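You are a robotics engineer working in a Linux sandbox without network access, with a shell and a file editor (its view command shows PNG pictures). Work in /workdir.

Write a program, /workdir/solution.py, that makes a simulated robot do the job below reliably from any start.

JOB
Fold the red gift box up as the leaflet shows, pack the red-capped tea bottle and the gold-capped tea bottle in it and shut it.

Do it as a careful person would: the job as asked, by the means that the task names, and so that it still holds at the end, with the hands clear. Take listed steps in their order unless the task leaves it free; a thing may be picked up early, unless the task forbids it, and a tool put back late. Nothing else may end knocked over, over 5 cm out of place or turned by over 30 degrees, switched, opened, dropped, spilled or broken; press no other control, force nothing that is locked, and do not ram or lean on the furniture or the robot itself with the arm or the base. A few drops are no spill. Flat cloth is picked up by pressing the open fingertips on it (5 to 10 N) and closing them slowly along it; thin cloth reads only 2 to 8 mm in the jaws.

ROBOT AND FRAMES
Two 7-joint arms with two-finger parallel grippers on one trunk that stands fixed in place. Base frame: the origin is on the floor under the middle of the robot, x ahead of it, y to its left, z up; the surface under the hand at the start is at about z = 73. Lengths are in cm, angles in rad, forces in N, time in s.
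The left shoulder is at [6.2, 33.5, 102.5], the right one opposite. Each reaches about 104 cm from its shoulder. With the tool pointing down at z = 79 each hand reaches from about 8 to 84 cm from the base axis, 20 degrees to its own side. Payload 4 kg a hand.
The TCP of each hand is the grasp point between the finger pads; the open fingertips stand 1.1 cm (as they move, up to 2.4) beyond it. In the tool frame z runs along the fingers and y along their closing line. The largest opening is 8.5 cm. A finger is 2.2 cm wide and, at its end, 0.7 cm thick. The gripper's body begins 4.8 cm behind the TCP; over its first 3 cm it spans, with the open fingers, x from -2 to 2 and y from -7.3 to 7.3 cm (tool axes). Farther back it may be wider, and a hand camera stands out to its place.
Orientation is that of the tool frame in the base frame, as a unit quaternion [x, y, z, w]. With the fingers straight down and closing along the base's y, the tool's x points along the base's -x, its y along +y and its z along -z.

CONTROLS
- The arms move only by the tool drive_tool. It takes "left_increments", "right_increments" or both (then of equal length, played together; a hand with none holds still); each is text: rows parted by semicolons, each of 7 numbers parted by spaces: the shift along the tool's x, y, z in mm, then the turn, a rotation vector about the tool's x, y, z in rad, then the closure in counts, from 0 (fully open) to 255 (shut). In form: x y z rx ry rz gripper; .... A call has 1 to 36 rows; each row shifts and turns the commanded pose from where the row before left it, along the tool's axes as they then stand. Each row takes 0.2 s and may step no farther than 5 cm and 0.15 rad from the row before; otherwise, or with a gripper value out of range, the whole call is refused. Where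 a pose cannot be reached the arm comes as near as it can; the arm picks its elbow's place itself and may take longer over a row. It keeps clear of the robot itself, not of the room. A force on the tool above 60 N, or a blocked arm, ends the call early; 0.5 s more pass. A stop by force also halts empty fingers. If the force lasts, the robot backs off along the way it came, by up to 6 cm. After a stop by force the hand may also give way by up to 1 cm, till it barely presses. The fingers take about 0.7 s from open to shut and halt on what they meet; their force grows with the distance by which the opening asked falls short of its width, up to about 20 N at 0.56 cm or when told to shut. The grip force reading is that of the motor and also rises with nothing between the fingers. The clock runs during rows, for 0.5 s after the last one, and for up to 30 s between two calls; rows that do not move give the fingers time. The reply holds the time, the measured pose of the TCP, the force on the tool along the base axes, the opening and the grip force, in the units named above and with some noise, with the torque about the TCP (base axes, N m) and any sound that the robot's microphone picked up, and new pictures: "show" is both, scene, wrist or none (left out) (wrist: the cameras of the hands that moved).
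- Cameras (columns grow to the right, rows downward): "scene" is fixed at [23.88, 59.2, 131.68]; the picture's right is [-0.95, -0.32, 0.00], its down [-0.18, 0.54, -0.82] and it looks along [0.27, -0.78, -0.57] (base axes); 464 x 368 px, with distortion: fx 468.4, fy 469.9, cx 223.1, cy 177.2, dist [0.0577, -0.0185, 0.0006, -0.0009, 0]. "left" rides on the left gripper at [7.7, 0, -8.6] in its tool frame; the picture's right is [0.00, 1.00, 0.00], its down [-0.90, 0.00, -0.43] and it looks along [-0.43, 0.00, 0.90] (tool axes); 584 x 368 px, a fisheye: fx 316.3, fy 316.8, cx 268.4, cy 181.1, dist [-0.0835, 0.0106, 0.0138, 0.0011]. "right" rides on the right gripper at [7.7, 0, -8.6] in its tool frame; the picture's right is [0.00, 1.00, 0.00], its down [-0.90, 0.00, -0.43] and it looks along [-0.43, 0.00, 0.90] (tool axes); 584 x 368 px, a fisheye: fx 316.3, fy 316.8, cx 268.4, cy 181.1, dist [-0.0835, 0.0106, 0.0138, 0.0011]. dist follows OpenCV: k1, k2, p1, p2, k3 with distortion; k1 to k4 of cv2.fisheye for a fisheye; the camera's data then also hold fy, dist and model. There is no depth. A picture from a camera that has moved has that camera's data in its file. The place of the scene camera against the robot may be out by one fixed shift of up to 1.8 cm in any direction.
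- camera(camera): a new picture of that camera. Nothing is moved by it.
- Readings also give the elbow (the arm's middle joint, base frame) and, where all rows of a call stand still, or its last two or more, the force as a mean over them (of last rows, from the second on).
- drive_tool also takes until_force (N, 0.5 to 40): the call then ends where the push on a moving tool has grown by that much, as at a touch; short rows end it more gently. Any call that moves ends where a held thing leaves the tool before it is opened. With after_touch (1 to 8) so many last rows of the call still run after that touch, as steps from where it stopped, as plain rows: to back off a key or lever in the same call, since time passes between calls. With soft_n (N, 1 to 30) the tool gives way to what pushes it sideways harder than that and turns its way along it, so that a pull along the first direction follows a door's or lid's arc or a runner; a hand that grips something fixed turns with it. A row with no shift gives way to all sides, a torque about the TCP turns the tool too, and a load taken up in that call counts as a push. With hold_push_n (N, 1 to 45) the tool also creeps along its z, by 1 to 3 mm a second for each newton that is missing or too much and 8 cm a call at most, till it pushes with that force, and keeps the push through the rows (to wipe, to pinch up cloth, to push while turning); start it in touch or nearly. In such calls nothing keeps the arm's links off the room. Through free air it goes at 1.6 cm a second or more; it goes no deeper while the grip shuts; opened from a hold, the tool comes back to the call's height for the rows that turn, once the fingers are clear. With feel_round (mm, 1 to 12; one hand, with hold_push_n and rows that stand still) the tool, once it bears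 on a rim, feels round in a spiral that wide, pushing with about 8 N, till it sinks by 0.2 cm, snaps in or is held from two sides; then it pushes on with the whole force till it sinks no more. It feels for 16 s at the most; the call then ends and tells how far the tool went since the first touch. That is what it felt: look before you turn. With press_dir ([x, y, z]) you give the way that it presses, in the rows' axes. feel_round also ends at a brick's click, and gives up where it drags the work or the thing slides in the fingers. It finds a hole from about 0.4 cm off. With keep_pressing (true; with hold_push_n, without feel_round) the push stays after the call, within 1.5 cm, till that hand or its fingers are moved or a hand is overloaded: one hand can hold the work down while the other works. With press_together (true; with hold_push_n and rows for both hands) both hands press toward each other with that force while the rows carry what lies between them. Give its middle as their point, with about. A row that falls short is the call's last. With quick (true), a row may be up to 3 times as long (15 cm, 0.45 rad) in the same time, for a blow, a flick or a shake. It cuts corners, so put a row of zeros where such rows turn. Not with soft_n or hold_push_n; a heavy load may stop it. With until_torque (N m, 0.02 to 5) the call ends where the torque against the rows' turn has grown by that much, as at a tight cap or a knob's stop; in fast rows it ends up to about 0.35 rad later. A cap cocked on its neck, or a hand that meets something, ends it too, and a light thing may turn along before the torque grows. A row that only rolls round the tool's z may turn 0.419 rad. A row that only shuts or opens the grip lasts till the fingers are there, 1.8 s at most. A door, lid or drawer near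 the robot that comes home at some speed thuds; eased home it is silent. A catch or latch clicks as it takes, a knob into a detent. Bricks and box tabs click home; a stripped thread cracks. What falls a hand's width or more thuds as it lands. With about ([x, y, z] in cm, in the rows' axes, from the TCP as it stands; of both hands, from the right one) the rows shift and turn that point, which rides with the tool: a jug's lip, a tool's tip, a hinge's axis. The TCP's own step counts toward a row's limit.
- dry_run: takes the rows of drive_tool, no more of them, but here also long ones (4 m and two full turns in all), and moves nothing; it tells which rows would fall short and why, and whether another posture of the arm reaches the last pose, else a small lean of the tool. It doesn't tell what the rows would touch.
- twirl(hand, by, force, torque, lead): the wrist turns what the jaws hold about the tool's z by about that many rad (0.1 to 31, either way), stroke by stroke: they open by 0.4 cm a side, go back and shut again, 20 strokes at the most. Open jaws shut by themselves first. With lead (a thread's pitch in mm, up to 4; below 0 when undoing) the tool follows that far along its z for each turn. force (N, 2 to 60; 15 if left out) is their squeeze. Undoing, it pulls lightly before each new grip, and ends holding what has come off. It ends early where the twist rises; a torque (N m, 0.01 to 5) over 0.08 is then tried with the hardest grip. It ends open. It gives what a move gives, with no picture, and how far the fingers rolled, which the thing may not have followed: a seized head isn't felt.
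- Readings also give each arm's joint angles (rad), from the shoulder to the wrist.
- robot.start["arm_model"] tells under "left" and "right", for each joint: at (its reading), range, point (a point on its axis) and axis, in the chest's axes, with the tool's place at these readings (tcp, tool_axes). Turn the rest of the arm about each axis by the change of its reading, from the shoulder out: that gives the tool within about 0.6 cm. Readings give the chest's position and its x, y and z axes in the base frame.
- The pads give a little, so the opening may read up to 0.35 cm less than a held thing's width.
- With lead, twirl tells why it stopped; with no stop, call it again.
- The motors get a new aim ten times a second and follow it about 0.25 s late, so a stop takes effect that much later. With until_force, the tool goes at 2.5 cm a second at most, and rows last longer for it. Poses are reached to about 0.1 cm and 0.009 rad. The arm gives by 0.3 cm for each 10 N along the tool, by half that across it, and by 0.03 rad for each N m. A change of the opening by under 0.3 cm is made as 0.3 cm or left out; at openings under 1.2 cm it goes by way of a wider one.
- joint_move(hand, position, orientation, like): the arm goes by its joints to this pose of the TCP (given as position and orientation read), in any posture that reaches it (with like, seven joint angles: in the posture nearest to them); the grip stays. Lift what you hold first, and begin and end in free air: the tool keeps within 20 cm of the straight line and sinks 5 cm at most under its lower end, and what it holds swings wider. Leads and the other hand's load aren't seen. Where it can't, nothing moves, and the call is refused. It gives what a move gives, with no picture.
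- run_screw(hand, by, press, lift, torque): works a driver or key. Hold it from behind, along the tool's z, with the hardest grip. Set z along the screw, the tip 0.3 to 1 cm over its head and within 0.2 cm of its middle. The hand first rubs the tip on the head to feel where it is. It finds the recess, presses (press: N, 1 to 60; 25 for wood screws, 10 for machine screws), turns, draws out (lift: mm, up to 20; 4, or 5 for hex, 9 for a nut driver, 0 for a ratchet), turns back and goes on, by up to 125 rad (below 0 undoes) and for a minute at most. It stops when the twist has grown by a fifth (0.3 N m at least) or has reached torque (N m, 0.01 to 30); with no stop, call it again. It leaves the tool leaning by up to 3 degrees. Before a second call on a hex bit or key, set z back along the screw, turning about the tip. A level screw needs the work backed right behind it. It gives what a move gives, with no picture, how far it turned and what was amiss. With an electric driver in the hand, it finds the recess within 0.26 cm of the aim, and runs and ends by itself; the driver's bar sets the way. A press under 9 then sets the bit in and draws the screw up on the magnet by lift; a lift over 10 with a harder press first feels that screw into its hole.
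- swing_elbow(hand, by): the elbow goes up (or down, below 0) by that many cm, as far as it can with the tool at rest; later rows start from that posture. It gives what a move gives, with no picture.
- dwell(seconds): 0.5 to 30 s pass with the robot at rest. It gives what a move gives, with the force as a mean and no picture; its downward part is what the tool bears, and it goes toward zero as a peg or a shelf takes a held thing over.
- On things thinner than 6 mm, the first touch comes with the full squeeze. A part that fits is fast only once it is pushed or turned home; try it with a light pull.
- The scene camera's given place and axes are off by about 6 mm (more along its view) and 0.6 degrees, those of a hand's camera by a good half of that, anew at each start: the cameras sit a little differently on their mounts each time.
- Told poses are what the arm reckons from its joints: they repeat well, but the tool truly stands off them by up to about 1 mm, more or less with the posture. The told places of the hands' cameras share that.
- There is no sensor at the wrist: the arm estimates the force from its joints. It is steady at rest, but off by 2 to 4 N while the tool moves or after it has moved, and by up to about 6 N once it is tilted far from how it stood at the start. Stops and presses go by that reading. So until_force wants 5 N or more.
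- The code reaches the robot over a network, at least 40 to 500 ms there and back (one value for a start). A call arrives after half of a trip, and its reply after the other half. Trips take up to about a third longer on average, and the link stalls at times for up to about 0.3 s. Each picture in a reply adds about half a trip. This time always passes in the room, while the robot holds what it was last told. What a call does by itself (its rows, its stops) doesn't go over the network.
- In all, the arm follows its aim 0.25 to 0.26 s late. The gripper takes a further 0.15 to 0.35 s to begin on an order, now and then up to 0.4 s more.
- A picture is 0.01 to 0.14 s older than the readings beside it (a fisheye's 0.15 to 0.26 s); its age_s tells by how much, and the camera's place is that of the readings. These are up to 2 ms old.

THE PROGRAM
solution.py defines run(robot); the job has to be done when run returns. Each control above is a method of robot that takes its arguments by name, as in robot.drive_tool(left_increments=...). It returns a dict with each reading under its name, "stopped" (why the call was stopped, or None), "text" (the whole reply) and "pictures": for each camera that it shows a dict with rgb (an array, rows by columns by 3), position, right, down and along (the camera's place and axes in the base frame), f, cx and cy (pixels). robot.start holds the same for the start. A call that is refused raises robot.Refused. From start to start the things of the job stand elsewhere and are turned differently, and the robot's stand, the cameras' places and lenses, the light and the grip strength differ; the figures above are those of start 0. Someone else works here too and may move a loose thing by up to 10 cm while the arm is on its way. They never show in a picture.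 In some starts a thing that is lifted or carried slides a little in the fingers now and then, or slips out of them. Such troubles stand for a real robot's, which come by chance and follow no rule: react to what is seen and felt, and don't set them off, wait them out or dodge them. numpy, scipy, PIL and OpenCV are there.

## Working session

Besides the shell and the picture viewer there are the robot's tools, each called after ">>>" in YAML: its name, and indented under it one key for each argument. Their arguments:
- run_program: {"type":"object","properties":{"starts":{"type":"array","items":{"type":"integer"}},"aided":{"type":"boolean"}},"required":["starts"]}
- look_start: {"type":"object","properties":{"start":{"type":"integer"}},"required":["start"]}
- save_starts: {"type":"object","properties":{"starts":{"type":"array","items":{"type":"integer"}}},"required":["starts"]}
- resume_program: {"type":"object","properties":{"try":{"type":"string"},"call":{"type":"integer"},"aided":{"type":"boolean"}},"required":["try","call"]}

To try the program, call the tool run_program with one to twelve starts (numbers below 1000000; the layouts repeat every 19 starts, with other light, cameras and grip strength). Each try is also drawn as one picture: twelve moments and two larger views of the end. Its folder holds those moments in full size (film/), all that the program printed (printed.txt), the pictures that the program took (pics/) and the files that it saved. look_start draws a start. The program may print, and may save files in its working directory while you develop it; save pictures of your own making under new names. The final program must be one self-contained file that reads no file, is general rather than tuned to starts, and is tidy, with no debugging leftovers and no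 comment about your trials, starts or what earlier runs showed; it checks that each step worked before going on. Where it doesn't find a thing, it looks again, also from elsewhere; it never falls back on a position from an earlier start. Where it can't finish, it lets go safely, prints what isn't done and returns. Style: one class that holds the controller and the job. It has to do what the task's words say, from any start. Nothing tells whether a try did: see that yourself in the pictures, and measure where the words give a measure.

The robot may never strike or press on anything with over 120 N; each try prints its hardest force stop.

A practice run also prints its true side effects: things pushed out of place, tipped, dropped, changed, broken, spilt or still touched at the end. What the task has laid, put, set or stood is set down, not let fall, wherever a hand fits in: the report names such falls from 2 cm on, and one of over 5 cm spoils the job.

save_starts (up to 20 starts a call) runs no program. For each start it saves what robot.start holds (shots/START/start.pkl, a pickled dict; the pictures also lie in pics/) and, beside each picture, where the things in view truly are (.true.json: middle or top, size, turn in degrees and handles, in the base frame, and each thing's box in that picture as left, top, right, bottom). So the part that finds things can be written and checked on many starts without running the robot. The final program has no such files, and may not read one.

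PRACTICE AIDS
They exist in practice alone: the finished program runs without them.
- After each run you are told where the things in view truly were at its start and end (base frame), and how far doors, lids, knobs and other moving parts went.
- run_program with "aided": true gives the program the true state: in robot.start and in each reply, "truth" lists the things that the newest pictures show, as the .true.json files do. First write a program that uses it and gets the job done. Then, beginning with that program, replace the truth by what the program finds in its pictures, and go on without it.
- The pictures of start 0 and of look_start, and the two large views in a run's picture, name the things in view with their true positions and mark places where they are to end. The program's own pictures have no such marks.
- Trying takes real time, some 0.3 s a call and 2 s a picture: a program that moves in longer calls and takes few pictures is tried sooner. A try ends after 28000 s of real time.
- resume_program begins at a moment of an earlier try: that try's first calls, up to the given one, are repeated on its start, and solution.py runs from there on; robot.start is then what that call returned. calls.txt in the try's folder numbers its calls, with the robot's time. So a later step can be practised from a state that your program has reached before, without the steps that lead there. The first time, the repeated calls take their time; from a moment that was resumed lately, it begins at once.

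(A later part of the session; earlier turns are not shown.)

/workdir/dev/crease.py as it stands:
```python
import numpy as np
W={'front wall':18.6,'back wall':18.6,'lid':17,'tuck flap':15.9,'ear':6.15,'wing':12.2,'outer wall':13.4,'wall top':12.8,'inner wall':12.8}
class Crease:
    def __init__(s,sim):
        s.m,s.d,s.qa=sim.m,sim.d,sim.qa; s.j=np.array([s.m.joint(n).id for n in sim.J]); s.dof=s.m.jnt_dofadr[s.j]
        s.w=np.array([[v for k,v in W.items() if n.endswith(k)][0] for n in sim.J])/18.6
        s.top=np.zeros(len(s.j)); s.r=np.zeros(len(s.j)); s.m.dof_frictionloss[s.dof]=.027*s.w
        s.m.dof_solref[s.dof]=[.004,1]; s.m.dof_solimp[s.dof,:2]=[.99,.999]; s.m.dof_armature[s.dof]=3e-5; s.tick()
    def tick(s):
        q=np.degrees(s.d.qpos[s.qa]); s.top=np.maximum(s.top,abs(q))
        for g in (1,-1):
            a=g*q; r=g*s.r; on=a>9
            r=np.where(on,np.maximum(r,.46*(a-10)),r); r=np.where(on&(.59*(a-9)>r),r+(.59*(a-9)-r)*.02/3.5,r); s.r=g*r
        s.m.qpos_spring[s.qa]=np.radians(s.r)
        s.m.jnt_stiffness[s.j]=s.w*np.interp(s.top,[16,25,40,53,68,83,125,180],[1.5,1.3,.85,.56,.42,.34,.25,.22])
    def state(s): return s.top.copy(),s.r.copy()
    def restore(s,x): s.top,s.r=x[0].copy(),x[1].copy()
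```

```bash
cd /workdir; cat dev/sim.py; cat dev/cam.py dev/lay.py dev/mont.py
```

```text
"""My own rough model of the cell, for planning clearances offline."""
import numpy as np, mujoco, pickle, json, cv2, sys, os
from scipy.spatial import ConvexHull
from scipy.spatial.transform import Rotation as Rot
sys.path.insert(0,'/workdir/dev')
from kin import Arm
from PIL import Image
HANDS=('left','right')
PAR=dict(mu_f=.4,mu_t=.4,mu_b=.4,k=.15,yld=25,fl=0.002,dens=.06,hull=True,bm=.3,lim=None)
T=.28
def s_(v): return ' '.join('%.5f'%x for x in np.ravel(v))
class Model:
    def __init__(s,par): s.assets=[]; s.n=0; s.par=par
    def mesh(s,V,attr=''):
        s.n+=1; s.assets.append('<mesh name="m%d" vertex="%s"/>'%(s.n,s_(np.array(V)/100)))
        return '<geom type="mesh" mesh="m%d" %s/>'%(s.n,attr)
    def box(s,lo,hi,attr=''):
        lo,hi=np.array(lo,float),np.array(hi,float)
        return '<geom type="box" pos="%s" size="%s" %s/>'%(s_((lo+hi)/200),s_(abs(hi-lo)/200),attr)
    def hand(s,h,i):
        A='class="hand%d"'%i
        def disc(y,z,r,x): return [(a*x,y+r*np.cos(t),z+r*np.sin(t)) for a in(-1,1) for t in np.arange(8)*np.pi/4+np.pi/8]
        ring=lambda r,z:[(r*np.cos(t),r*np.sin(t),z) for t in np.arange(10)*np.pi/5]
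        x='<body name="%s" gravcomp="1"><freejoint name="%s"/><inertial pos="0 0 0" mass="2" diaginertia=".02 .02 .02"/><site name="%s_tcp"/>'%(h,h,h)
        x+=s.mesh(ring(3.75,-10.2)+ring(3.75,-14)+[(a*1.6,b*2.3,-4.9) for a in(-1,1) for b in(-1,1)]+[(a*1.6,b*4.2,-8.2) for a in(-1,1) for b in(-1,1)],A+' name="%s_palm"'%h)
        x+=s.mesh(ring(3.9,-14)+ring(4.2,-33),A+' name="%s_wrist" rgba=".8 .8 .8 1"'%h)
        x+=s.box([-5.6,-1.7,-12.4],[-3,1.7,-8.4],A+' name="%s_plug"'%h)
        x+=s.mesh([(a,b*1.3,c) for a,c in((6.3,-9.1),(8.6,-8.0),(9.9,-10.8),(7.7,-11.9),(3.7,-12.8),(3.7,-11.6)) for b in(-1,1)],A+' name="%s_cam"'%h)
        x+=s.mesh([(a,b*4.5,c) for a,c in((3,-15),(8.5,-16),(8.5,-19),(3,-22)) for b in(-1,1)],A+' name="%s_vis" rgba=".8 .8 .8 1"'%h)
        for sd,q in(('a','1 0 0 0'),('b','0 0 0 1')):
            n=h+sd; J='axis="1 0 0" damping=".05" armature=".002"'
            x+='<body quat="%s" gravcomp="1"><joint name="%s" pos="0 .0132 -.0775" %s/><inertial pos="0 .03 -.05" mass=".03" diaginertia="1e-5 1e-5 1e-5"/>'%(q,n,J)
            x+=s.mesh(disc(1.32,-7.75,.6,1.9)+disc(5.02,-3.35,.55,1.7),A+' name="%s_link"'%n)
            x+='<body gravcomp="1"><joint name="%sf" pos="0 .0502 -.0335" %s/><inertial pos="0 .05 -.02" mass=".03" diaginertia="1e-5 1e-5 1e-5"/>'%(n,J)
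            x+=s.box([-1.1,4.26,-2.65],[1.1,4.98,1.1],A+' name="%s_pad" rgba=".45 .45 .45 1"'%n)
            back=[(a*.7,b,c) for a in(-1,1) for b in(4.9,5.55) for c in(.55,-3)]
            kn=disc(5.02,-3.35,.55,1.3)+disc(6.82,-4,.5,1.3)
            if s.par['hull']: x+=s.mesh(back+kn,A+' name="%s_back"'%n)
            else: x+=s.mesh(back,A+' name="%s_back"'%n)+s.mesh(kn,A+' name="%s_kn"'%n)
            x+='</body></body>'
            x+='<body quat="%s" gravcomp="1"><joint name="%sd" pos="0 .0306 -.0835" %s/><inertial pos="0 .05 -.07" mass=".03" diaginertia="1e-5 1e-5 1e-5"/>'%(q,n,J)
            x+=s.mesh(disc(6.21,-8.76,.55,1.6)+disc(6.82,-4,.5,1.6),A+' name="%s_coup"'%n)+s.mesh(disc(3.06,-8.35,.7,.6)+disc(6.21,-8.5,.7,.6),A+' name="%s_drv"'%n)+'</body>'
        return x+'</body><body name="%s_m" mocap="true"><site name="%s_aim"/></body>'%(h,h)
    def blank(s):
        def slab(P,name):
            P=np.array(P,float)
            if P.shape==(2,2): return s.box([*P[0],-T/2],[*P[1],T/2],'class="card" name="%s"'%name)
            return s.mesh([(a,b,c) for a,b in P for c in(-T/2,T/2)],'class="card" name="%s"'%name)
        s.joints=[]
        def flap(name,piv,ax,P,inner=''):
            s.joints.append(name)
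            return '<body name="%s"><joint name="%s" pos="%s 0" axis="%s" class="crease"/>%s%s</body>'%(name,name,s_(np.array(piv)/100),s_(ax),slab(P,name),inner)
        x='<body name="box"><freejoint name="box"/>'+slab([[-9.6,-6.7],[9.6,6.7]],'base')
        fe='';be='';wi=''
        for g,n in((-1,'left'),(1,'right')):
            m=lambda P:[(g*a,b) for a,b in P]; ax=[0,-g,0]
            ear=[(9.3,7.05),(15.2,7.1),(15.5,7.4),(15.5,11.6),(13.3,13.0),(9.3,13.2)]
            be+=flap(n+' back ear',[g*9.3,10],ax,m(ear)); fe+=flap(n+' front ear',[g*9.3,-10],ax,m([(a,-b) for a,b in ear]))
            wi+=flap(n+' lid wing',[g*8.5,20],ax,m([(8.5,13.7),(10,14.1),(12.4,16.4),(14.1,19.2),(14.1,23.8),(8.5,25.9)]))
            inn=flap(n+' inner wall',[g*17.02,0],ax,m([(17.02,-6.4),(23.5,-6.1),(23.5,6.1),(17.02,6.4)]))
            x+=flap(n+' outer wall',[g*9.62,0],ax,m([(9.62,-6.75),(16.33,6.75)]),flap(n+' wall top',[g*16.33,0],ax,m([(16.33,-6.4),(17.02,6.4)]),inn))
        x+=flap('front wall',[0,-6.7],[-1,0,0],[[-9.3,-13.3],[9.3,-6.7]],fe)
        tuck=flap('tuck flap',[0,26.45],[1,0,0],[(-7.95,26.45),(7.95,26.45),(7.95,31.2),(7.5,32.1),(6.6,32.5),(-6.6,32.5),(-7.5,32.1),(-7.95,31.2)])
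        x+=flap('back wall',[0,6.7],[1,0,0],[[-9.3,6.7],[9.3,13.4]],be+flap('lid',[0,13.4],[1,0,0],[[-8.5,13.4],[8.5,26.45]],wi+tuck))
        return x+'</body>'
    def bottle(s,n,col):
        x='<body name="%s"><freejoint name="%s"/><inertial pos="0 0 -.012" mass="%g" diaginertia="5e-4 5e-4 1.2e-4"/>'%(n,n,s.par['bm'])
        x+='<geom class="bot" name="%s_body" type="cylinder" size=".0285 .054" pos="0 0 -.019" rgba=".8 .8 .3 1"/>'%n
        x+=s.mesh([(r*np.cos(t),r*np.sin(t),z) for r,z in((2.8,3.5),(1.8,5.5)) for t in np.arange(12)*np.pi/6],'class="bot" name="%s_sh" rgba=".8 .8 .3 1"'%n)
        return x+'<geom class="bot" name="%s_cap" type="cylinder" size=".0197 .011" pos="0 0 .066" rgba="%s"/></body>'%(n,col)
    def xml(s,edge):
        p=s.par
        body=s.hand('left',0)+s.hand('right',1)+s.blank()+s.bottle('red','.9 .1 .1 1')+s.bottle('gold','.9 .7 .1 1')
        body+=s.box([edge,-60,69],[edge+68,110,73],'name="table" rgba=".7 .55 .35 1" contype="16" conaffinity="15" friction="%g" priority="1" solref=".004 1" solimp=".95 .99 .001"'%p['mu_t'])
        act='';eq=''
        for h in HANDS:
            for k in range(6):
                g=[0]*6; g[k]=1; kp=[3500,3500,2800,33,33,33][k]
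                act+='<position site="%s_tcp" refsite="%s_aim" gear="%s" kp="%g" kv="%g"/>'%(h,h,s_(g),kp,kp*.07)
            act+='<position name="%s_g" joint="%sa" kp="20" kv="1" forcerange="-2.2 2.2"/>'%(h,h)
            E='solref=".004 1" solimp=".98 .999 .001"'
            eq+='<joint joint1="%sb" joint2="%sa" %s/>'%(h,h,E)
            for sd in 'ab': eq+='<joint joint1="%sf" joint2="%s" polycoef="0 -1 0 0 0" %s/><joint joint1="%sd" joint2="%s" %s/>'%(h+sd,h+sd,E,h+sd,h+sd,E)
        return '''<mujoco><compiler angle="radian"/><option timestep=".002" integrator="implicitfast" cone="elliptic" impratio="10"><flag multiccd="enable"/></option>
<default><default class="card"><geom density="%g" friction="%g" rgba=".8 .2 .2 1" contype="4" conaffinity="15" solref=".004 1" solimp=".95 .99 .001"/></default>
<default class="bot"><geom friction=".6" contype="8" conaffinity="15" condim="4" solref=".004 1" solimp=".95 .99 .001"/></default>
<default class="crease"><joint stiffness="%g" damping=".002" armature="2e-5" frictionloss="%g" range="-2 3.1"/></default>
<default class="hand0"><geom friction="%g .01" condim="4" priority="2" contype="1" conaffinity="14" rgba=".2 .2 .25 1" solref=".004 1" solimp=".95 .99 .001"/></default>
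<default class="hand1"><geom friction="%g .01" condim="4" priority="2" contype="2" conaffinity="13" rgba=".2 .25 .2 1" solref=".004 1" solimp=".95 .99 .001"/></default></default>
<asset>%s</asset><worldbody>%s</worldbody><equality>%s</equality><actuator>%s</actuator></mujoco>'''%(p['dens']/T*1000,p['mu_b'],p['k'],p['fl'],p['mu_f'],p['mu_f'],''.join(s.assets),body,eq,act)
def ang_of(op): return np.arctan2(3.7,4.4)-np.arcsin((op/2-.56)/5.749)
def op_of(a): return 2*(5.749*np.sin(np.arctan2(3.7,4.4)-a)+.56)
EDGE=[20,26,29,27.5,29,29,25,30.5,25.5,31,33.5,35,25,36,27,35,24.5,29,29.5]
class Refused(Exception): pass
class Sim:
    Refused=Refused
    def __init__(s,start=2,box=None,bottles=None,**par):
        s.par={**PAR,**par}; st=pickle.load(open('/workdir/shots/%d/start.pkl'%start,'rb')); th={}
        for c in ['scene','left','right']:
            for t in json.load(open('/workdir/shots/%d/pics/000_%s.true.json'%(start,c)))['things']: th[t['name']]=t
        M=Model(s.par); s.m=m=mujoco.MjModel.from_xml_string(M.xml(EDGE[start])); s.d=d=mujoco.MjData(m); s.J=M.joints
        s.qa=np.array([m.joint(n).qposadr[0] for n in s.J]); s.edge=EDGE[start]
        b=th['red gift box']; box=box or (*b['centre'][:2],b['yaw'])
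        s.put('box',[box[0],box[1],73+T/2],Rot.from_euler('z',box[2],degrees=True).as_matrix())
        for i,n in enumerate(('red','gold')): s.put(n,[*(bottles[i] if bottles else th[n+'-capped tea bottle']['centre'][:2]),80.3],np.eye(3))
        s.arm={h:Arm(st,h) for h in HANDS}; s.q={h:np.array(st[h+'_joint angles']) for h in HANDS}
        s.cmd={}; s.g={h:0 for h in HANDS}; s.notes=[]; s.st=st; s.latched={}; s.films=[]; s.every=None; s.touch={}; s.views=None
        for h in HANDS:
            s.cmd[h]=(np.array(st[h+'_position']),Rot.from_quat(st[h+'_orientation']).as_matrix()); s.put(h,*s.cmd[h]); s.aim(h,*s.cmd[h])
        s.setup(); s.advance(.2); s.start={**st,**s.reply(None)}
    def setup(s):
        if os.path.exists('/workdir/dev/crease.py'):
            import crease; s.crease=crease.Crease(s)
        else: s.crease=None
    def fold(s,**a):
        for i,n in enumerate(s.J):
            for k,v in a.items():
                if k.replace('_',' ') in n: s.d.qpos[s.qa[i]]=np.radians(v); s.crease.r[i]=v; s.crease.top[i]=v/.6
        s.advance(.1); s.start={**s.st,**s.reply(None)}
    def put(s,n,p,R):
        a=s.m.joint(n).qposadr[0]; s.d.qpos[a:a+3]=np.array(p)/100; s.d.qpos[a+3:a+7]=Rot.from_matrix(R).as_quat(scalar_first=True)
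    def aim(s,h,p,R):
        i=s.m.body(h+'_m').mocapid[0]; s.d.mocap_pos[i]=np.array(p)/100; mujoco.mju_mat2Quat(s.d.mocap_quat[i],np.ascontiguousarray(R).ravel())
    def pose(s,n): b=s.d.body(n); return b.xpos*100,b.xmat.reshape(3,3).copy()
    def force(s,h):
        i=HANDS.index(h)*7; a=s.m.joint(h).dofadr[0]; return -s.d.qfrc_actuator[a:a+3].copy()
    def tick(s):
        m,d=s.m,s.d
        for h in HANDS:
            i=HANDS.index(h)*7+6; want=ang_of(8.55*(1-s.g[h]/255)-(.5 if s.g[h]==255 else 0))
            d.ctrl[i]+=np.clip(want-d.ctrl[i],-.024,.024)
        if s.crease: s.crease.tick()
        else:
            q=d.qpos[s.qa]; y=np.radians(s.par['yld']); m.qpos_spring[s.qa]=np.clip(m.qpos_spring[s.qa],q-y,q+y)
        mujoco.mj_step(m,d,10)
    def advance(s,t):
        for _ in range(int(round(t/.02))): s.tick()
    def contacts(s):
        f=np.zeros(6); out={}
        for i in range(s.d.ncon):
            c=s.d.contact[i]; a,b=s.m.geom(c.geom1).name,s.m.geom(c.geom2).name
            ha=a.startswith(HANDS) and '_' in a; hb=b.startswith(HANDS) and '_' in b
            if ha or hb:
                mujoco.mj_contactForce(s.m,s.d,i,f); k=(a,b) if ha else (b,a)
                out[k]=out.get(k,0)+f[0]
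        return out
    def ikrow(s,h,p,R):
        A=s.arm[h]; pref=s.q[h].copy(); pref[2]*=.9
        q,e=A.ik(p,R,s.q[h],pref=None,it=30)
        s.q[h]=q; P=A.fk(q)[2]
        if e>.3: s.notes.append('%s hand OUT OF REACH %.1f q=%s'%(h,e,np.round(q,2)))
        if np.linalg.norm(P[5]-P[1])<25.5: s.notes.append('%s wrist near shoulder'%h)
        if min(P[3][2],P[5][2])<84: s.notes.append('%s arm low: elbow z %.0f wrist z %.0f'%(h,P[3][2],P[5][2]))
    def drive_tool(s,left_increments=None,right_increments=None,show=None,until_force=None,**kw):
        rows={h:[np.array(r.split(),float) for r in t.split(';')] for h,t in zip(HANDS,(left_increments,right_increments)) if t}
        stop=None; f0={h:s.force(h) for h in HANDS}
        for i in range(len(next(iter(rows.values())))):
            old=dict(s.cmd); n=10
            if until_force: n=max(10,int(max(np.linalg.norm(r[i][:3]) for r in rows.values())/25/.02))
            for h,r in rows.items():
                if np.linalg.norm(r[i][:3])>50.01 or np.linalg.norm(r[i][3:6])>(.42 if np.abs(r[i][3:5]).max()<1e-6 else .1501): raise Refused('row too long')
                s.g[h]=r[i][6]
            for j in range(1,n+1):
                for h,r in rows.items():
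                    p,R=old[h]; s.cmd[h]=(p+R@r[i][:3]/10*j/n,R@Rot.from_rotvec(r[i][3:6]*j/n).as_matrix()); s.aim(h,*s.cmd[h])
                s.tick()
                if j%2==0:
                    con=s.contacts()
                    for k,v in con.items(): s.touch[k]=max(s.touch.get(k,0),v)
                    for h in rows:
                        F=sum(v for k,v in con.items() if k[0].startswith(h)) 
                        net=np.linalg.norm(s.net(h))
                        if net>60: stop='the force on the tool passed its limit'
                        if until_force and np.linalg.norm(s.net(h)-f0[h])>until_force: stop='the force on the tool changed by as much as was asked'
                    if stop: break
            for h in rows: s.ikrow(h,*s.cmd[h])
            s.rowcount=getattr(s,'rowcount',0)+1
            if s.every and s.rowcount%s.every==0: s.snap()
            if stop:
                for h in rows: s.cmd[h]=s.pose(h); s.aim(h,*s.cmd[h])
                break
        s.advance(.6); return s.reply(stop)
    def net(s,h):
        a=s.m.joint(h).dofadr[0]; return s.d.qfrc_constraint[a:a+3].copy()
    def joint_move(s,hand,position,orientation,like=None):
        p,R=np.array(position),Rot.from_quat(orientation).as_matrix(); A=s.arm[hand]
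        s.q[hand],e=A.ik(p,R,like if like is not None else s.q[hand],it=200); s.cmd[hand]=(p,R); s.put(hand,p,R); s.aim(hand,p,R); s.advance(.2); return s.reply(None)
    def dwell(s,seconds): s.advance(seconds); return s.reply(None)
    def camera(s,camera): return {**s.reply(None),'pictures':{camera:None}}
    def reply(s,stop):
        r={'stopped':stop,'clock':s.d.time,'pictures':{}}
        for h in HANDS:
            p,R=s.pose(h); r[h+'_position']=list(p); r[h+'_orientation']=list(Rot.from_matrix(R).as_quat()); r[h+'_contact_force']=list(s.net(h))
            r[h+'_opening']=max(0,op_of(s.d.joint(h+'a').qpos[0])); r[h+'_joint angles']=[round(float(x),2) for x in s.q[h]]; r[h+'_elbow']=[round(float(x)) for x in s.arm[h].fk(s.q[h])[2][3]]
        p,R=s.pose('box'); tr=[{'name':'red gift box','centre':[round(float(x),2) for x in p],'yaw':round(float(np.degrees(np.arctan2(R[1,0],R[0,0]))),1),'tilt':round(np.degrees(np.arccos(min(1,R[2,2]))))}]
        tr+=[{'name':'red gift box '+n,'now':float(np.degrees(s.d.qpos[a]))} for n,a in zip(s.J,s.qa)]
        for n in('red','gold'):
            p,R=s.pose(n); tr+=[{'name':n+'-capped tea bottle','centre':list(p)},{'name':n+' bottle cap','centre':list(p+R[:,2]*6.9)}]
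        r['truth']=tr; lines=list(dict.fromkeys(n[:22] for n in s.notes)); lines=[[m for m in s.notes if m.startswith(l)][-1] for l in lines]
        t=['%s>%s %.0f'%(a.replace('left','L').replace('right','R'),b,v) for (a,b),v in s.touch.items() if v>.05 and (not a.endswith(('pad','back')) or s.par.get('all'))]
        r['text']='\n'.join(['clock']+lines+(['touch: '+', '.join(t)] if t else [])+([stop] if stop else [])); s.notes=[]; s.touch={}
        return r
    # ---------------------------------------------------------------- drawing
    def faces(s):
        if not hasattr(s,'hulls'):
            s.hulls=[]
            for g in range(s.m.ngeom):
                t=s.m.geom_type[g]; z=s.m.geom_size[g]
                if t==6: V=np.array([(a,b,c) for a in(-1,1) for b in(-1,1) for c in(-1,1)])*z
                elif t==5: V=np.array([(z[0]*np.cos(a),z[0]*np.sin(a),c*z[1]) for a in np.arange(14)*np.pi/7 for c in(-1,1)])
                else: i=s.m.geom_dataid[g]; V=s.m.mesh_vert[s.m.mesh_vertadr[i]:s.m.mesh_vertadr[i]+s.m.mesh_vertnum[i]]
                V=np.array(V,float)*100; Hh=ConvexHull(V); F={}
                for e,tri in zip(Hh.equations,Hh.simplices): F.setdefault(tuple(np.round(e[:3],2)+0.),set()).update(tri)
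                fl=[]
                for n,idx in F.items():
                    P=V[list(idx)]; c=P.mean(0); a=P[0]-c; b=np.cross(n,a); fl.append((np.array(n),P[np.argsort(np.arctan2((P-c)@b,(P-c)@a))]))
                s.hulls.append(fl)
        for g,fl in enumerate(s.hulls):
            R=s.d.geom_xmat[g].reshape(3,3); p=s.d.geom_xpos[g]*100
            for n,P in fl: yield g,R@n,P@R.T+p
    def draw(s,az,el,centre=(0,2,8),w=44,size=(440,380)):
        """orthographic view in the box's frame; az 0 looks from the front"""
        if not hasattr(s,'ref') or s.par.get('follow',True):
            p,R=s.pose('box'); y=np.arctan2(R[1,0],R[0,0]); s.ref=(np.array([p[0],p[1],73]),Rot.from_euler('z',y).as_matrix())
        O,B=s.ref; a,e=np.radians([az,el]); fw=B@np.array([-np.sin(a)*np.cos(e),np.cos(a)*np.cos(e),-np.sin(e)]); rt=B@np.array([np.cos(a),np.sin(a),0]); dn=np.cross(fw,rt)
        C=np.array([rt,dn,fw]); c=O+B@centre; k=size[0]/w; img=np.full((size[1],size[0],3),235,np.uint8); Z=np.full(img.shape[:2],1e9,np.float32); ID=np.zeros(img.shape[:2],np.int32); n_=0
        for g,n,P in s.faces():
            nc=C@n
            if nc[2]>-1e-3: continue
            Q=(P-c)@C.T; uv=Q[:,:2]*k+np.array(size)/2; lo=np.maximum(np.floor(uv.min(0)).astype(int),0); hi=np.minimum(np.ceil(uv.max(0)).astype(int)+1,size)
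            if (hi<=lo).any(): continue
            mk=np.zeros((hi[1]-lo[1],hi[0]-lo[0]),np.uint8); cv2.fillConvexPoly(mk,np.round((uv-lo)*16).astype(np.int32),1,shift=4)
            z=Q[0,2]-(nc[0]*(np.arange(lo[0],hi[0])[None]-uv[0,0])+nc[1]*(np.arange(lo[1],hi[1])[:,None]-uv[0,1]))/k/nc[2]; z=np.clip(z,Q[:,2].min(),Q[:,2].max())
            sl=(slice(lo[1],hi[1]),slice(lo[0],hi[0])); w_=(mk>0)&(z<Z[sl]); Z[sl][w_]=z[w_]; ID[sl][w_]=g+1
            img[sl][w_]=np.clip(s.m.geom_rgba[g,:3]*255*(.7+.6*max(0,nc@[-.35,-.5,-.79]))+15,0,255)
        ed=(ID!=np.roll(ID,1,0))|(ID!=np.roll(ID,1,1)); img[ed]=img[ed]//2
        return img
    def snap(s,tag='',views=None):
        ims=[s.draw(*v) for v in (views or s.views or [(30,30)])]
        cv2.putText(ims[0],'%s %.0fs'%(tag,s.d.time),(4,14),0,.5,(0,0,255),1); s.films+=ims
    def save(s,path='/workdir/pics/s.png',cols=4):
        f=s.films+[np.zeros_like(s.films[0])]*(-len(s.films)%cols)
        Image.fromarray(np.vstack([np.hstack(f[i:i+cols]) for i in range(0,len(f),cols)])).save(path)
    def state(s): return (s.d.qpos.copy(),s.d.qvel.copy(),s.d.ctrl.copy(),s.m.qpos_spring.copy(),dict(s.cmd),dict(s.g),dict(s.q),s.crease.state() if s.crease else None)
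    def restore(s,x):
        s.d.qpos[:],s.d.qvel[:],s.d.ctrl[:],s.m.qpos_spring[:]=x[:4]; s.cmd,s.g,s.q=dict(x[4]),dict(x[5]),dict(x[6])
        if s.crease: s.crease.restore(x[7])
        for h in HANDS: s.aim(h,*s.cmd[h])
        s.advance(.04); s.start={**s.st,**s.reply(None)}
import numpy as np, cv2, json, pickle
from PIL import Image
def load(path):
    c=json.load(open(path.replace('.png','.json')))
    c={k:(np.array(v,float) if isinstance(v,list) else v) for k,v in c.items()}
    c['rgb']=np.array(Image.open(path).convert('RGB'))
    return c
def project(c,P):
    P=np.asarray(P,float); d=P-c['position']
    x=d@c['right']; y=d@c['down']; z=d@c['along']
    k=c['dist']
    if c['model']=='fisheye':
        r=np.hypot(x,y); th=np.arctan2(r,z); t2=th*th
        td=th*(1+t2*(k[0]+t2*(k[1]+t2*(k[2]+t2*k[3]))))
        s=td/np.maximum(r,1e-9); u=x*s; v=y*s
    else:
        z=np.maximum(z,1e-3); a=x/z;b=y/z;r2=a*a+b*b; g=1+r2*(k[0]+r2*(k[1]+r2*k[4]))
        u=a*g+2*k[2]*a*b+k[3]*(r2+2*a*a); v=b*g+k[2]*(r2+2*b*b)+2*k[3]*a*b
    return np.stack([c['cx']+c['f']*u,c['cy']+c['fy']*v],-1)
def ray(c,uv):
    uv=np.asarray(uv,float).reshape(-1,1,2)
    K=np.array([[c['f'],0,c['cx']],[0,c['fy'],c['cy']],[0,0,1]])
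    if c['model']=='fisheye': n=cv2.fisheye.undistortPoints(uv,K,np.array(c['dist'],float))
    else: n=cv2.undistortPoints(uv,K,np.array(c['dist'],float))
    n=n.reshape(-1,2)
    d=n[:,:1]*c['right']+n[:,1:]*c['down']+c['along']
    return d/np.linalg.norm(d,axis=1,keepdims=True)
def onz(c,uv,z):
    d=ray(c,uv); t=(z-c['position'][2])/d[:,2]
    return c['position']+d*t[:,None]
def ortho(c,o,ex,ey,w,h,res):
    """image whose columns run along ex and rows along ey, centred on o"""
    a=(np.arange(int(w*res))+.5)/res-w/2; b=(np.arange(int(h*res))+.5)/res-h/2
    P=np.asarray(o,float)+a[None,:,None]*np.asarray(ex,float)+b[:,None,None]*np.asarray(ey,float)
    uv=project(c,P).astype(np.float32)
    return cv2.remap(c['rgb'],uv[...,0],uv[...,1],cv2.INTER_CUBIC)
import json,numpy as np,cv2
from PIL import Image
EDGE=[20,26,29,27.5,29,29,25,30.5,25.5,31,33.5,35,25,36,27,35,24.5,29,29.5]
half=[(0,-13.35),(13.3,-13.2),(15.5,-11.6),(15.5,-6.9),(16.3,-6.75),(23.55,-6.1),(23.55,6.1),(16.3,6.75),(15.5,6.9),(15.5,11.6),(13.3,13),(8.5,13.4),(10,14.1),(12.4,16.4),(14.1,19.2),(14.1,23.8),(8.5,25.9),(7.95,31.2),(6.6,32.5),(0,32.5)]
OUT=np.array(half+[(-a,b) for a,b in half[::-1]])
def things(n):
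    th={}
    for c in ['scene','left','right']:
        for t in json.load(open('/workdir/shots/%d/pics/000_%s.true.json'%(n,c)))['things']: th[t['name']]=t
    return th
if __name__=='__main__':
    ims=[]
    for n in range(19):
        th=things(n); im=np.full((230,300,3),255,np.uint8); k=2.2
        P=lambda x,y:(int(150-y*k),int(225-x*k))
        cv2.line(im,P(EDGE[n],70),P(EDGE[n],-70),(120,80,0),1); cv2.rectangle(im,P(0,30),P(16,-30),(150,150,150),-1)
        b=th['red gift box']; a=np.radians(b['yaw']); R=np.array([[np.cos(a),-np.sin(a)],[np.sin(a),np.cos(a)]])
        cv2.fillPoly(im,[np.array([P(*p) for p in OUT@R.T+b['centre'][:2]])],(220,90,90))
        for nm,t in th.items():
            if 'gift' in nm or 'cap'==nm[-3:] or 'centre' not in t or 'size' not in t: continue
            a=np.radians(t['yaw']); R=np.array([[np.cos(a),-np.sin(a)],[np.sin(a),np.cos(a)]]); s=np.array(t['size'][:2])/2
            cv2.fillPoly(im,[np.array([P(*p) for p in (np.array([[1,1],[1,-1],[-1,-1],[-1,1]])*s)@R.T+t['centre'][:2]])],(0,160,0) if 'tea bottle' in nm else (0,0,200))
        cv2.putText(im,str(n),(3,15),0,.6,(0,0,0),1); cv2.rectangle(im,(0,0),(299,229),(0,0,0),1); ims.append(im)
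        print(n,EDGE[n],b['centre'][:2],b['yaw'],th['red-capped tea bottle']['centre'][:2],th['gold-capped tea bottle']['centre'][:2],[ (k,t['centre'][:2]) for k,t in th.items() if 'leaf' in k or 'stand' in k])
    ims.append(ims[0]*0); Image.fromarray(np.vstack([np.hstack(ims[i:i+5]) for i in range(0,20,5)])).save('/workdir/pics/lay.png')
import sys
from PIL import Image, ImageDraw
out,cols,scale=sys.argv[1],int(sys.argv[2]),float(sys.argv[3])
fs=sys.argv[4:]
ims=[Image.open(f).convert('RGB') for f in fs]
ims=[i.resize((int(i.width*scale),int(i.height*scale)),Image.BICUBIC) for i in ims]
w=max(i.width for i in ims);h=max(i.height for i in ims)
W=Image.new('RGB',(w*cols,h*((len(ims)+cols-1)//cols)))
d=ImageDraw.Draw(W)
for k,i in enumerate(ims):
    W.paste(i,((k%cols)*w,(k//cols)*h)); d.text(((k%cols)*w+3,(k//cols)*h+2),fs[k].split('/')[-1],fill=(0,255,255))
W.save(out)
```

```bash
cd /workdir; ls runs | tail -30; ls shots/5 shots/5/pics; cat shots/5/pics/*left*.true.json | head -c 5000; nproc; free -g
```

```text
020_start40
020_start7
021_start5
022_start5
023_start5
024_start5
025_start5
026_start5
027_start5
028_start5
029_start5
030_start5
031_start5
032_start5
033_start5
034_start5
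035_start5
036_start5
037_start5
038_start5
039_start5
040_start5
041_start5
042_start5
043_start5
044_start5
045_start5
046_start5
047_start5
048_start5
shots/5:
pics
start.pkl

shots/5/pics:
000_left.json
000_left.png
000_left.true.json
000_right.json
000_right.png
000_right.true.json
000_scene.json
000_scene.png
000_scene.true.json
{"time_s": 0.0, "things": [{"name": "red gift box", "centre": [44.6, -0.3, 73.1], "size": [19.2, 13.4, 0.3], "yaw": -62.0, "tilt": 0, "foot_top_z": [73.0, 73.3], "box": [43, -28, 217, 149]}, {"name": "red-capped tea bottle", "centre": [37.5, 29.9, 80.3], "size": [5.8, 5.6, 14.6], "yaw": -120.0, "tilt": 0, "foot_top_z": [73.0, 87.6], "box": [337, -50, 436, 37]}, {"name": "red gift box inside", "top": [45.0, -0.1, 73.3], "size": [14.8, 10.7], "yaw": -62.0}, {"name": "gold-capped tea bottle", "centre": [44.8, -33.6, 80.3], "size": [5.8, 5.6, 14.6], "yaw": 114.0, "tilt": 0, "foot_top_z": [73.0, 87.6], "box": [-68, 77, -10, 137]}, {"name": "gold bottle cap", "centre": [44.8, -33.6, 87.2], "size": [4.0, 3.9, 1.6], "yaw": 114.0, "tilt": 0, "foot_top_z": [86.3, 88.0]}, {"name": "red bottle cap", "centre": [37.5, 29.9, 87.2], "size": [4.0, 3.9, 1.6], "yaw": -120.0, "tilt": 0, "foot_top_z": [86.3, 88.0], "box": [385, -45, 452, 19]}, {"name": "red gift box right inner wall", "centre": [54.2, -18.2, 73.1], "handles": [[55.4, -20.4, 73.1]], "moves": "turns", "axis": [-0.88, -0.47, 0.0], "pivot": [52.7, -15.3, 73.1], "now": 0.0, "shut_open": [90.0, 0.0], "box": [8, 92, 72, 185]}, {"name": "red gift box right wall top", "centre": [52.5, -15.0, 73.1], "moves": "turns", "axis": [-0.88, -0.47, 0.0], "pivot": [52.4, -14.7, 73.1], "now": 0.0, "shut_open": [90.0, 0.0], "box": [22, 90, 74, 169]}, {"name": "red gift box left back ear", "centre": [47.5, 15.2, 73.1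], "handles": [[46.0, 17.2, 73.1]], "moves": "turns", "axis": [0.88, 0.47, 0.0], "pivot": [49.1, 12.7, 73.1], "now": 0.0, "shut_open": [90.0, 0.0], "box": [204, 45, 273, 114]}, {"name": "red gift box left lid wing", "centre": [57.0, 18.9, 73.1], "handles": [[57.1, 21.8, 73.1]], "moves": "turns", "axis": [0.88, 0.47, 0.0], "pivot": [58.0, 16.5, 73.1], "now": 0.0, "shut_open": [90.0, 0.0], "box": [229, 117, 309, 199]}, {"name": "red gift box right outer wall", "centre": [50.8, -11.8, 73.1], "moves": "turns", "axis": [-0.88, -0.47, 0.0], "pivot": [49.2, -8.8, 73.1], "now": 0.0, "shut_open": [90.0, 0.0], "box": [23, 59, 104, 170]}, {"name": "red gift box right front ear", "centre": [41.7, -15.9, 73.1], "handles": [[43.2, -17.9, 73.1]], "moves": "turns", "axis": [-0.88, -0.47, 0.0], "pivot": [40.1, -13.3, 73.1], "now": -0.0, "shut_open": [90.0, 0.0], "box": [15, 27, 62, 95]}, {"name": "red gift box back wall", "centre": [53.5, 4.4, 73.1], "moves": "turns", "axis": [0.47, -0.88, 0.0], "pivot": [50.5, 2.9, 73.1], "now": -0.0, "shut_open": [90.0, 0.0], "box": [96, 67, 235, 183]}, {"name": "red gift box lid", "centre": [62.2, 9.1, 73.1], "moves": "turns", "axis": [0.47, -0.88, 0.0], "pivot": [56.4, 6.0, 73.1], "now": -0.0, "shut_open": [90.0, 0.0], "box": [128, 118, 280, 252]}, {"name": "red gift box left outer wall", "centre": [38.4, 11.1, 73.1], "moves": "turns", "axis": [0.88, 0.47, 0.0], "pivot": [40.0, 8.1, 73.1], "now": 0.0, "shut_open": [90.0, 0.0], "box": [139, -54, 261, 73]}, {"name": "red gift box left wall top", "centre": [36.7, 14.4, 73.1], "moves": "turns", "axis": [0.88, 0.47, 0.0], "pivot": [36.9, 14.0, 73.1], "now": 0.0, "shut_open": [90.0, 0.0], "box": [194, -53, 263, 39]}]}2
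               total        used        free      shared  buff/cache   available
Mem:               3           0           3           0           0           3
Swap:              0           0           0
```

```bash
cd /workdir; python3 dev/mont.py pics/m.png 3 1.0 shots/5/pics/000_{scene,left,right}.png shots/1/pics/000_{scene,left,right}.png shots/14/pics/000_{scene,left,right}.png; python3 dev/lay.py | cut -c1-220
```

```text
0 20 [31.9, -11.8] -88.0 [47.5, 17.4] [58.3, -36.6] []
1 26 [48.9, 3.2] -178.0 [57.6, 35.8] [52.3, -40.4] []
2 29 [46.3, 5.5] -88.0 [64.8, 30.3] [43.6, -25.8] []
3 27.5 [44.4, 3.2] -121.0 [58.1, 43.1] [65.6, -23.6] []
4 29 [49.6, -1.2] -45.0 [39.3, 37.4] [48.9, -31.0] []
5 29 [44.6, -0.3] -62.0 [37.5, 29.9] [44.8, -33.6] []
6 25 [38.4, -10.1] -91.0 [50.7, 30.4] [49.0, -41.9] []
7 30.5 [44.2, 6.6] -89.0 [60.7, 25.6] [71.3, -30.5] []
8 25.5 [40.4, 4.7] -124.0 [49.7, 31.6] [38.1, -32.8] []
9 31 [42.7, 0.8] -85.0 [49.4, 37.6] [70.6, -25.3] []
10 33.5 [50.4, 1.8] -123.0 [41.1, 30.9] [62.4, -30.9] []
11 35 [49.8, -4.0] -116.0 [54.5, 37.9] [73.8, -32.0] []
12 25 [41.5, 5.2] -87.0 [52.2, 29.7] [59.8, -26.5] []
13 36 [51.6, -1.8] -124.0 [73.8, 23.2] [68.3, -30.6] []
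14 27 [49.0, 5.0] 148.0 [53.8, 32.3] [36.7, -30.5] []
15 35 [49.3, -1.0] -120.0 [52.1, 32.2] [56.6, -32.2] []
16 24.5 [40.5, -5.6] -78.0 [35.8, 27.6] [52.8, -43.7] []
17 29 [42.8, -6.0] -62.0 [42.8, 32.6] [54.8, -36.3] []
18 29.5 [43.7, 0.8] -102.0 [46.2, 36.8] [38.7, -36.0] []
```

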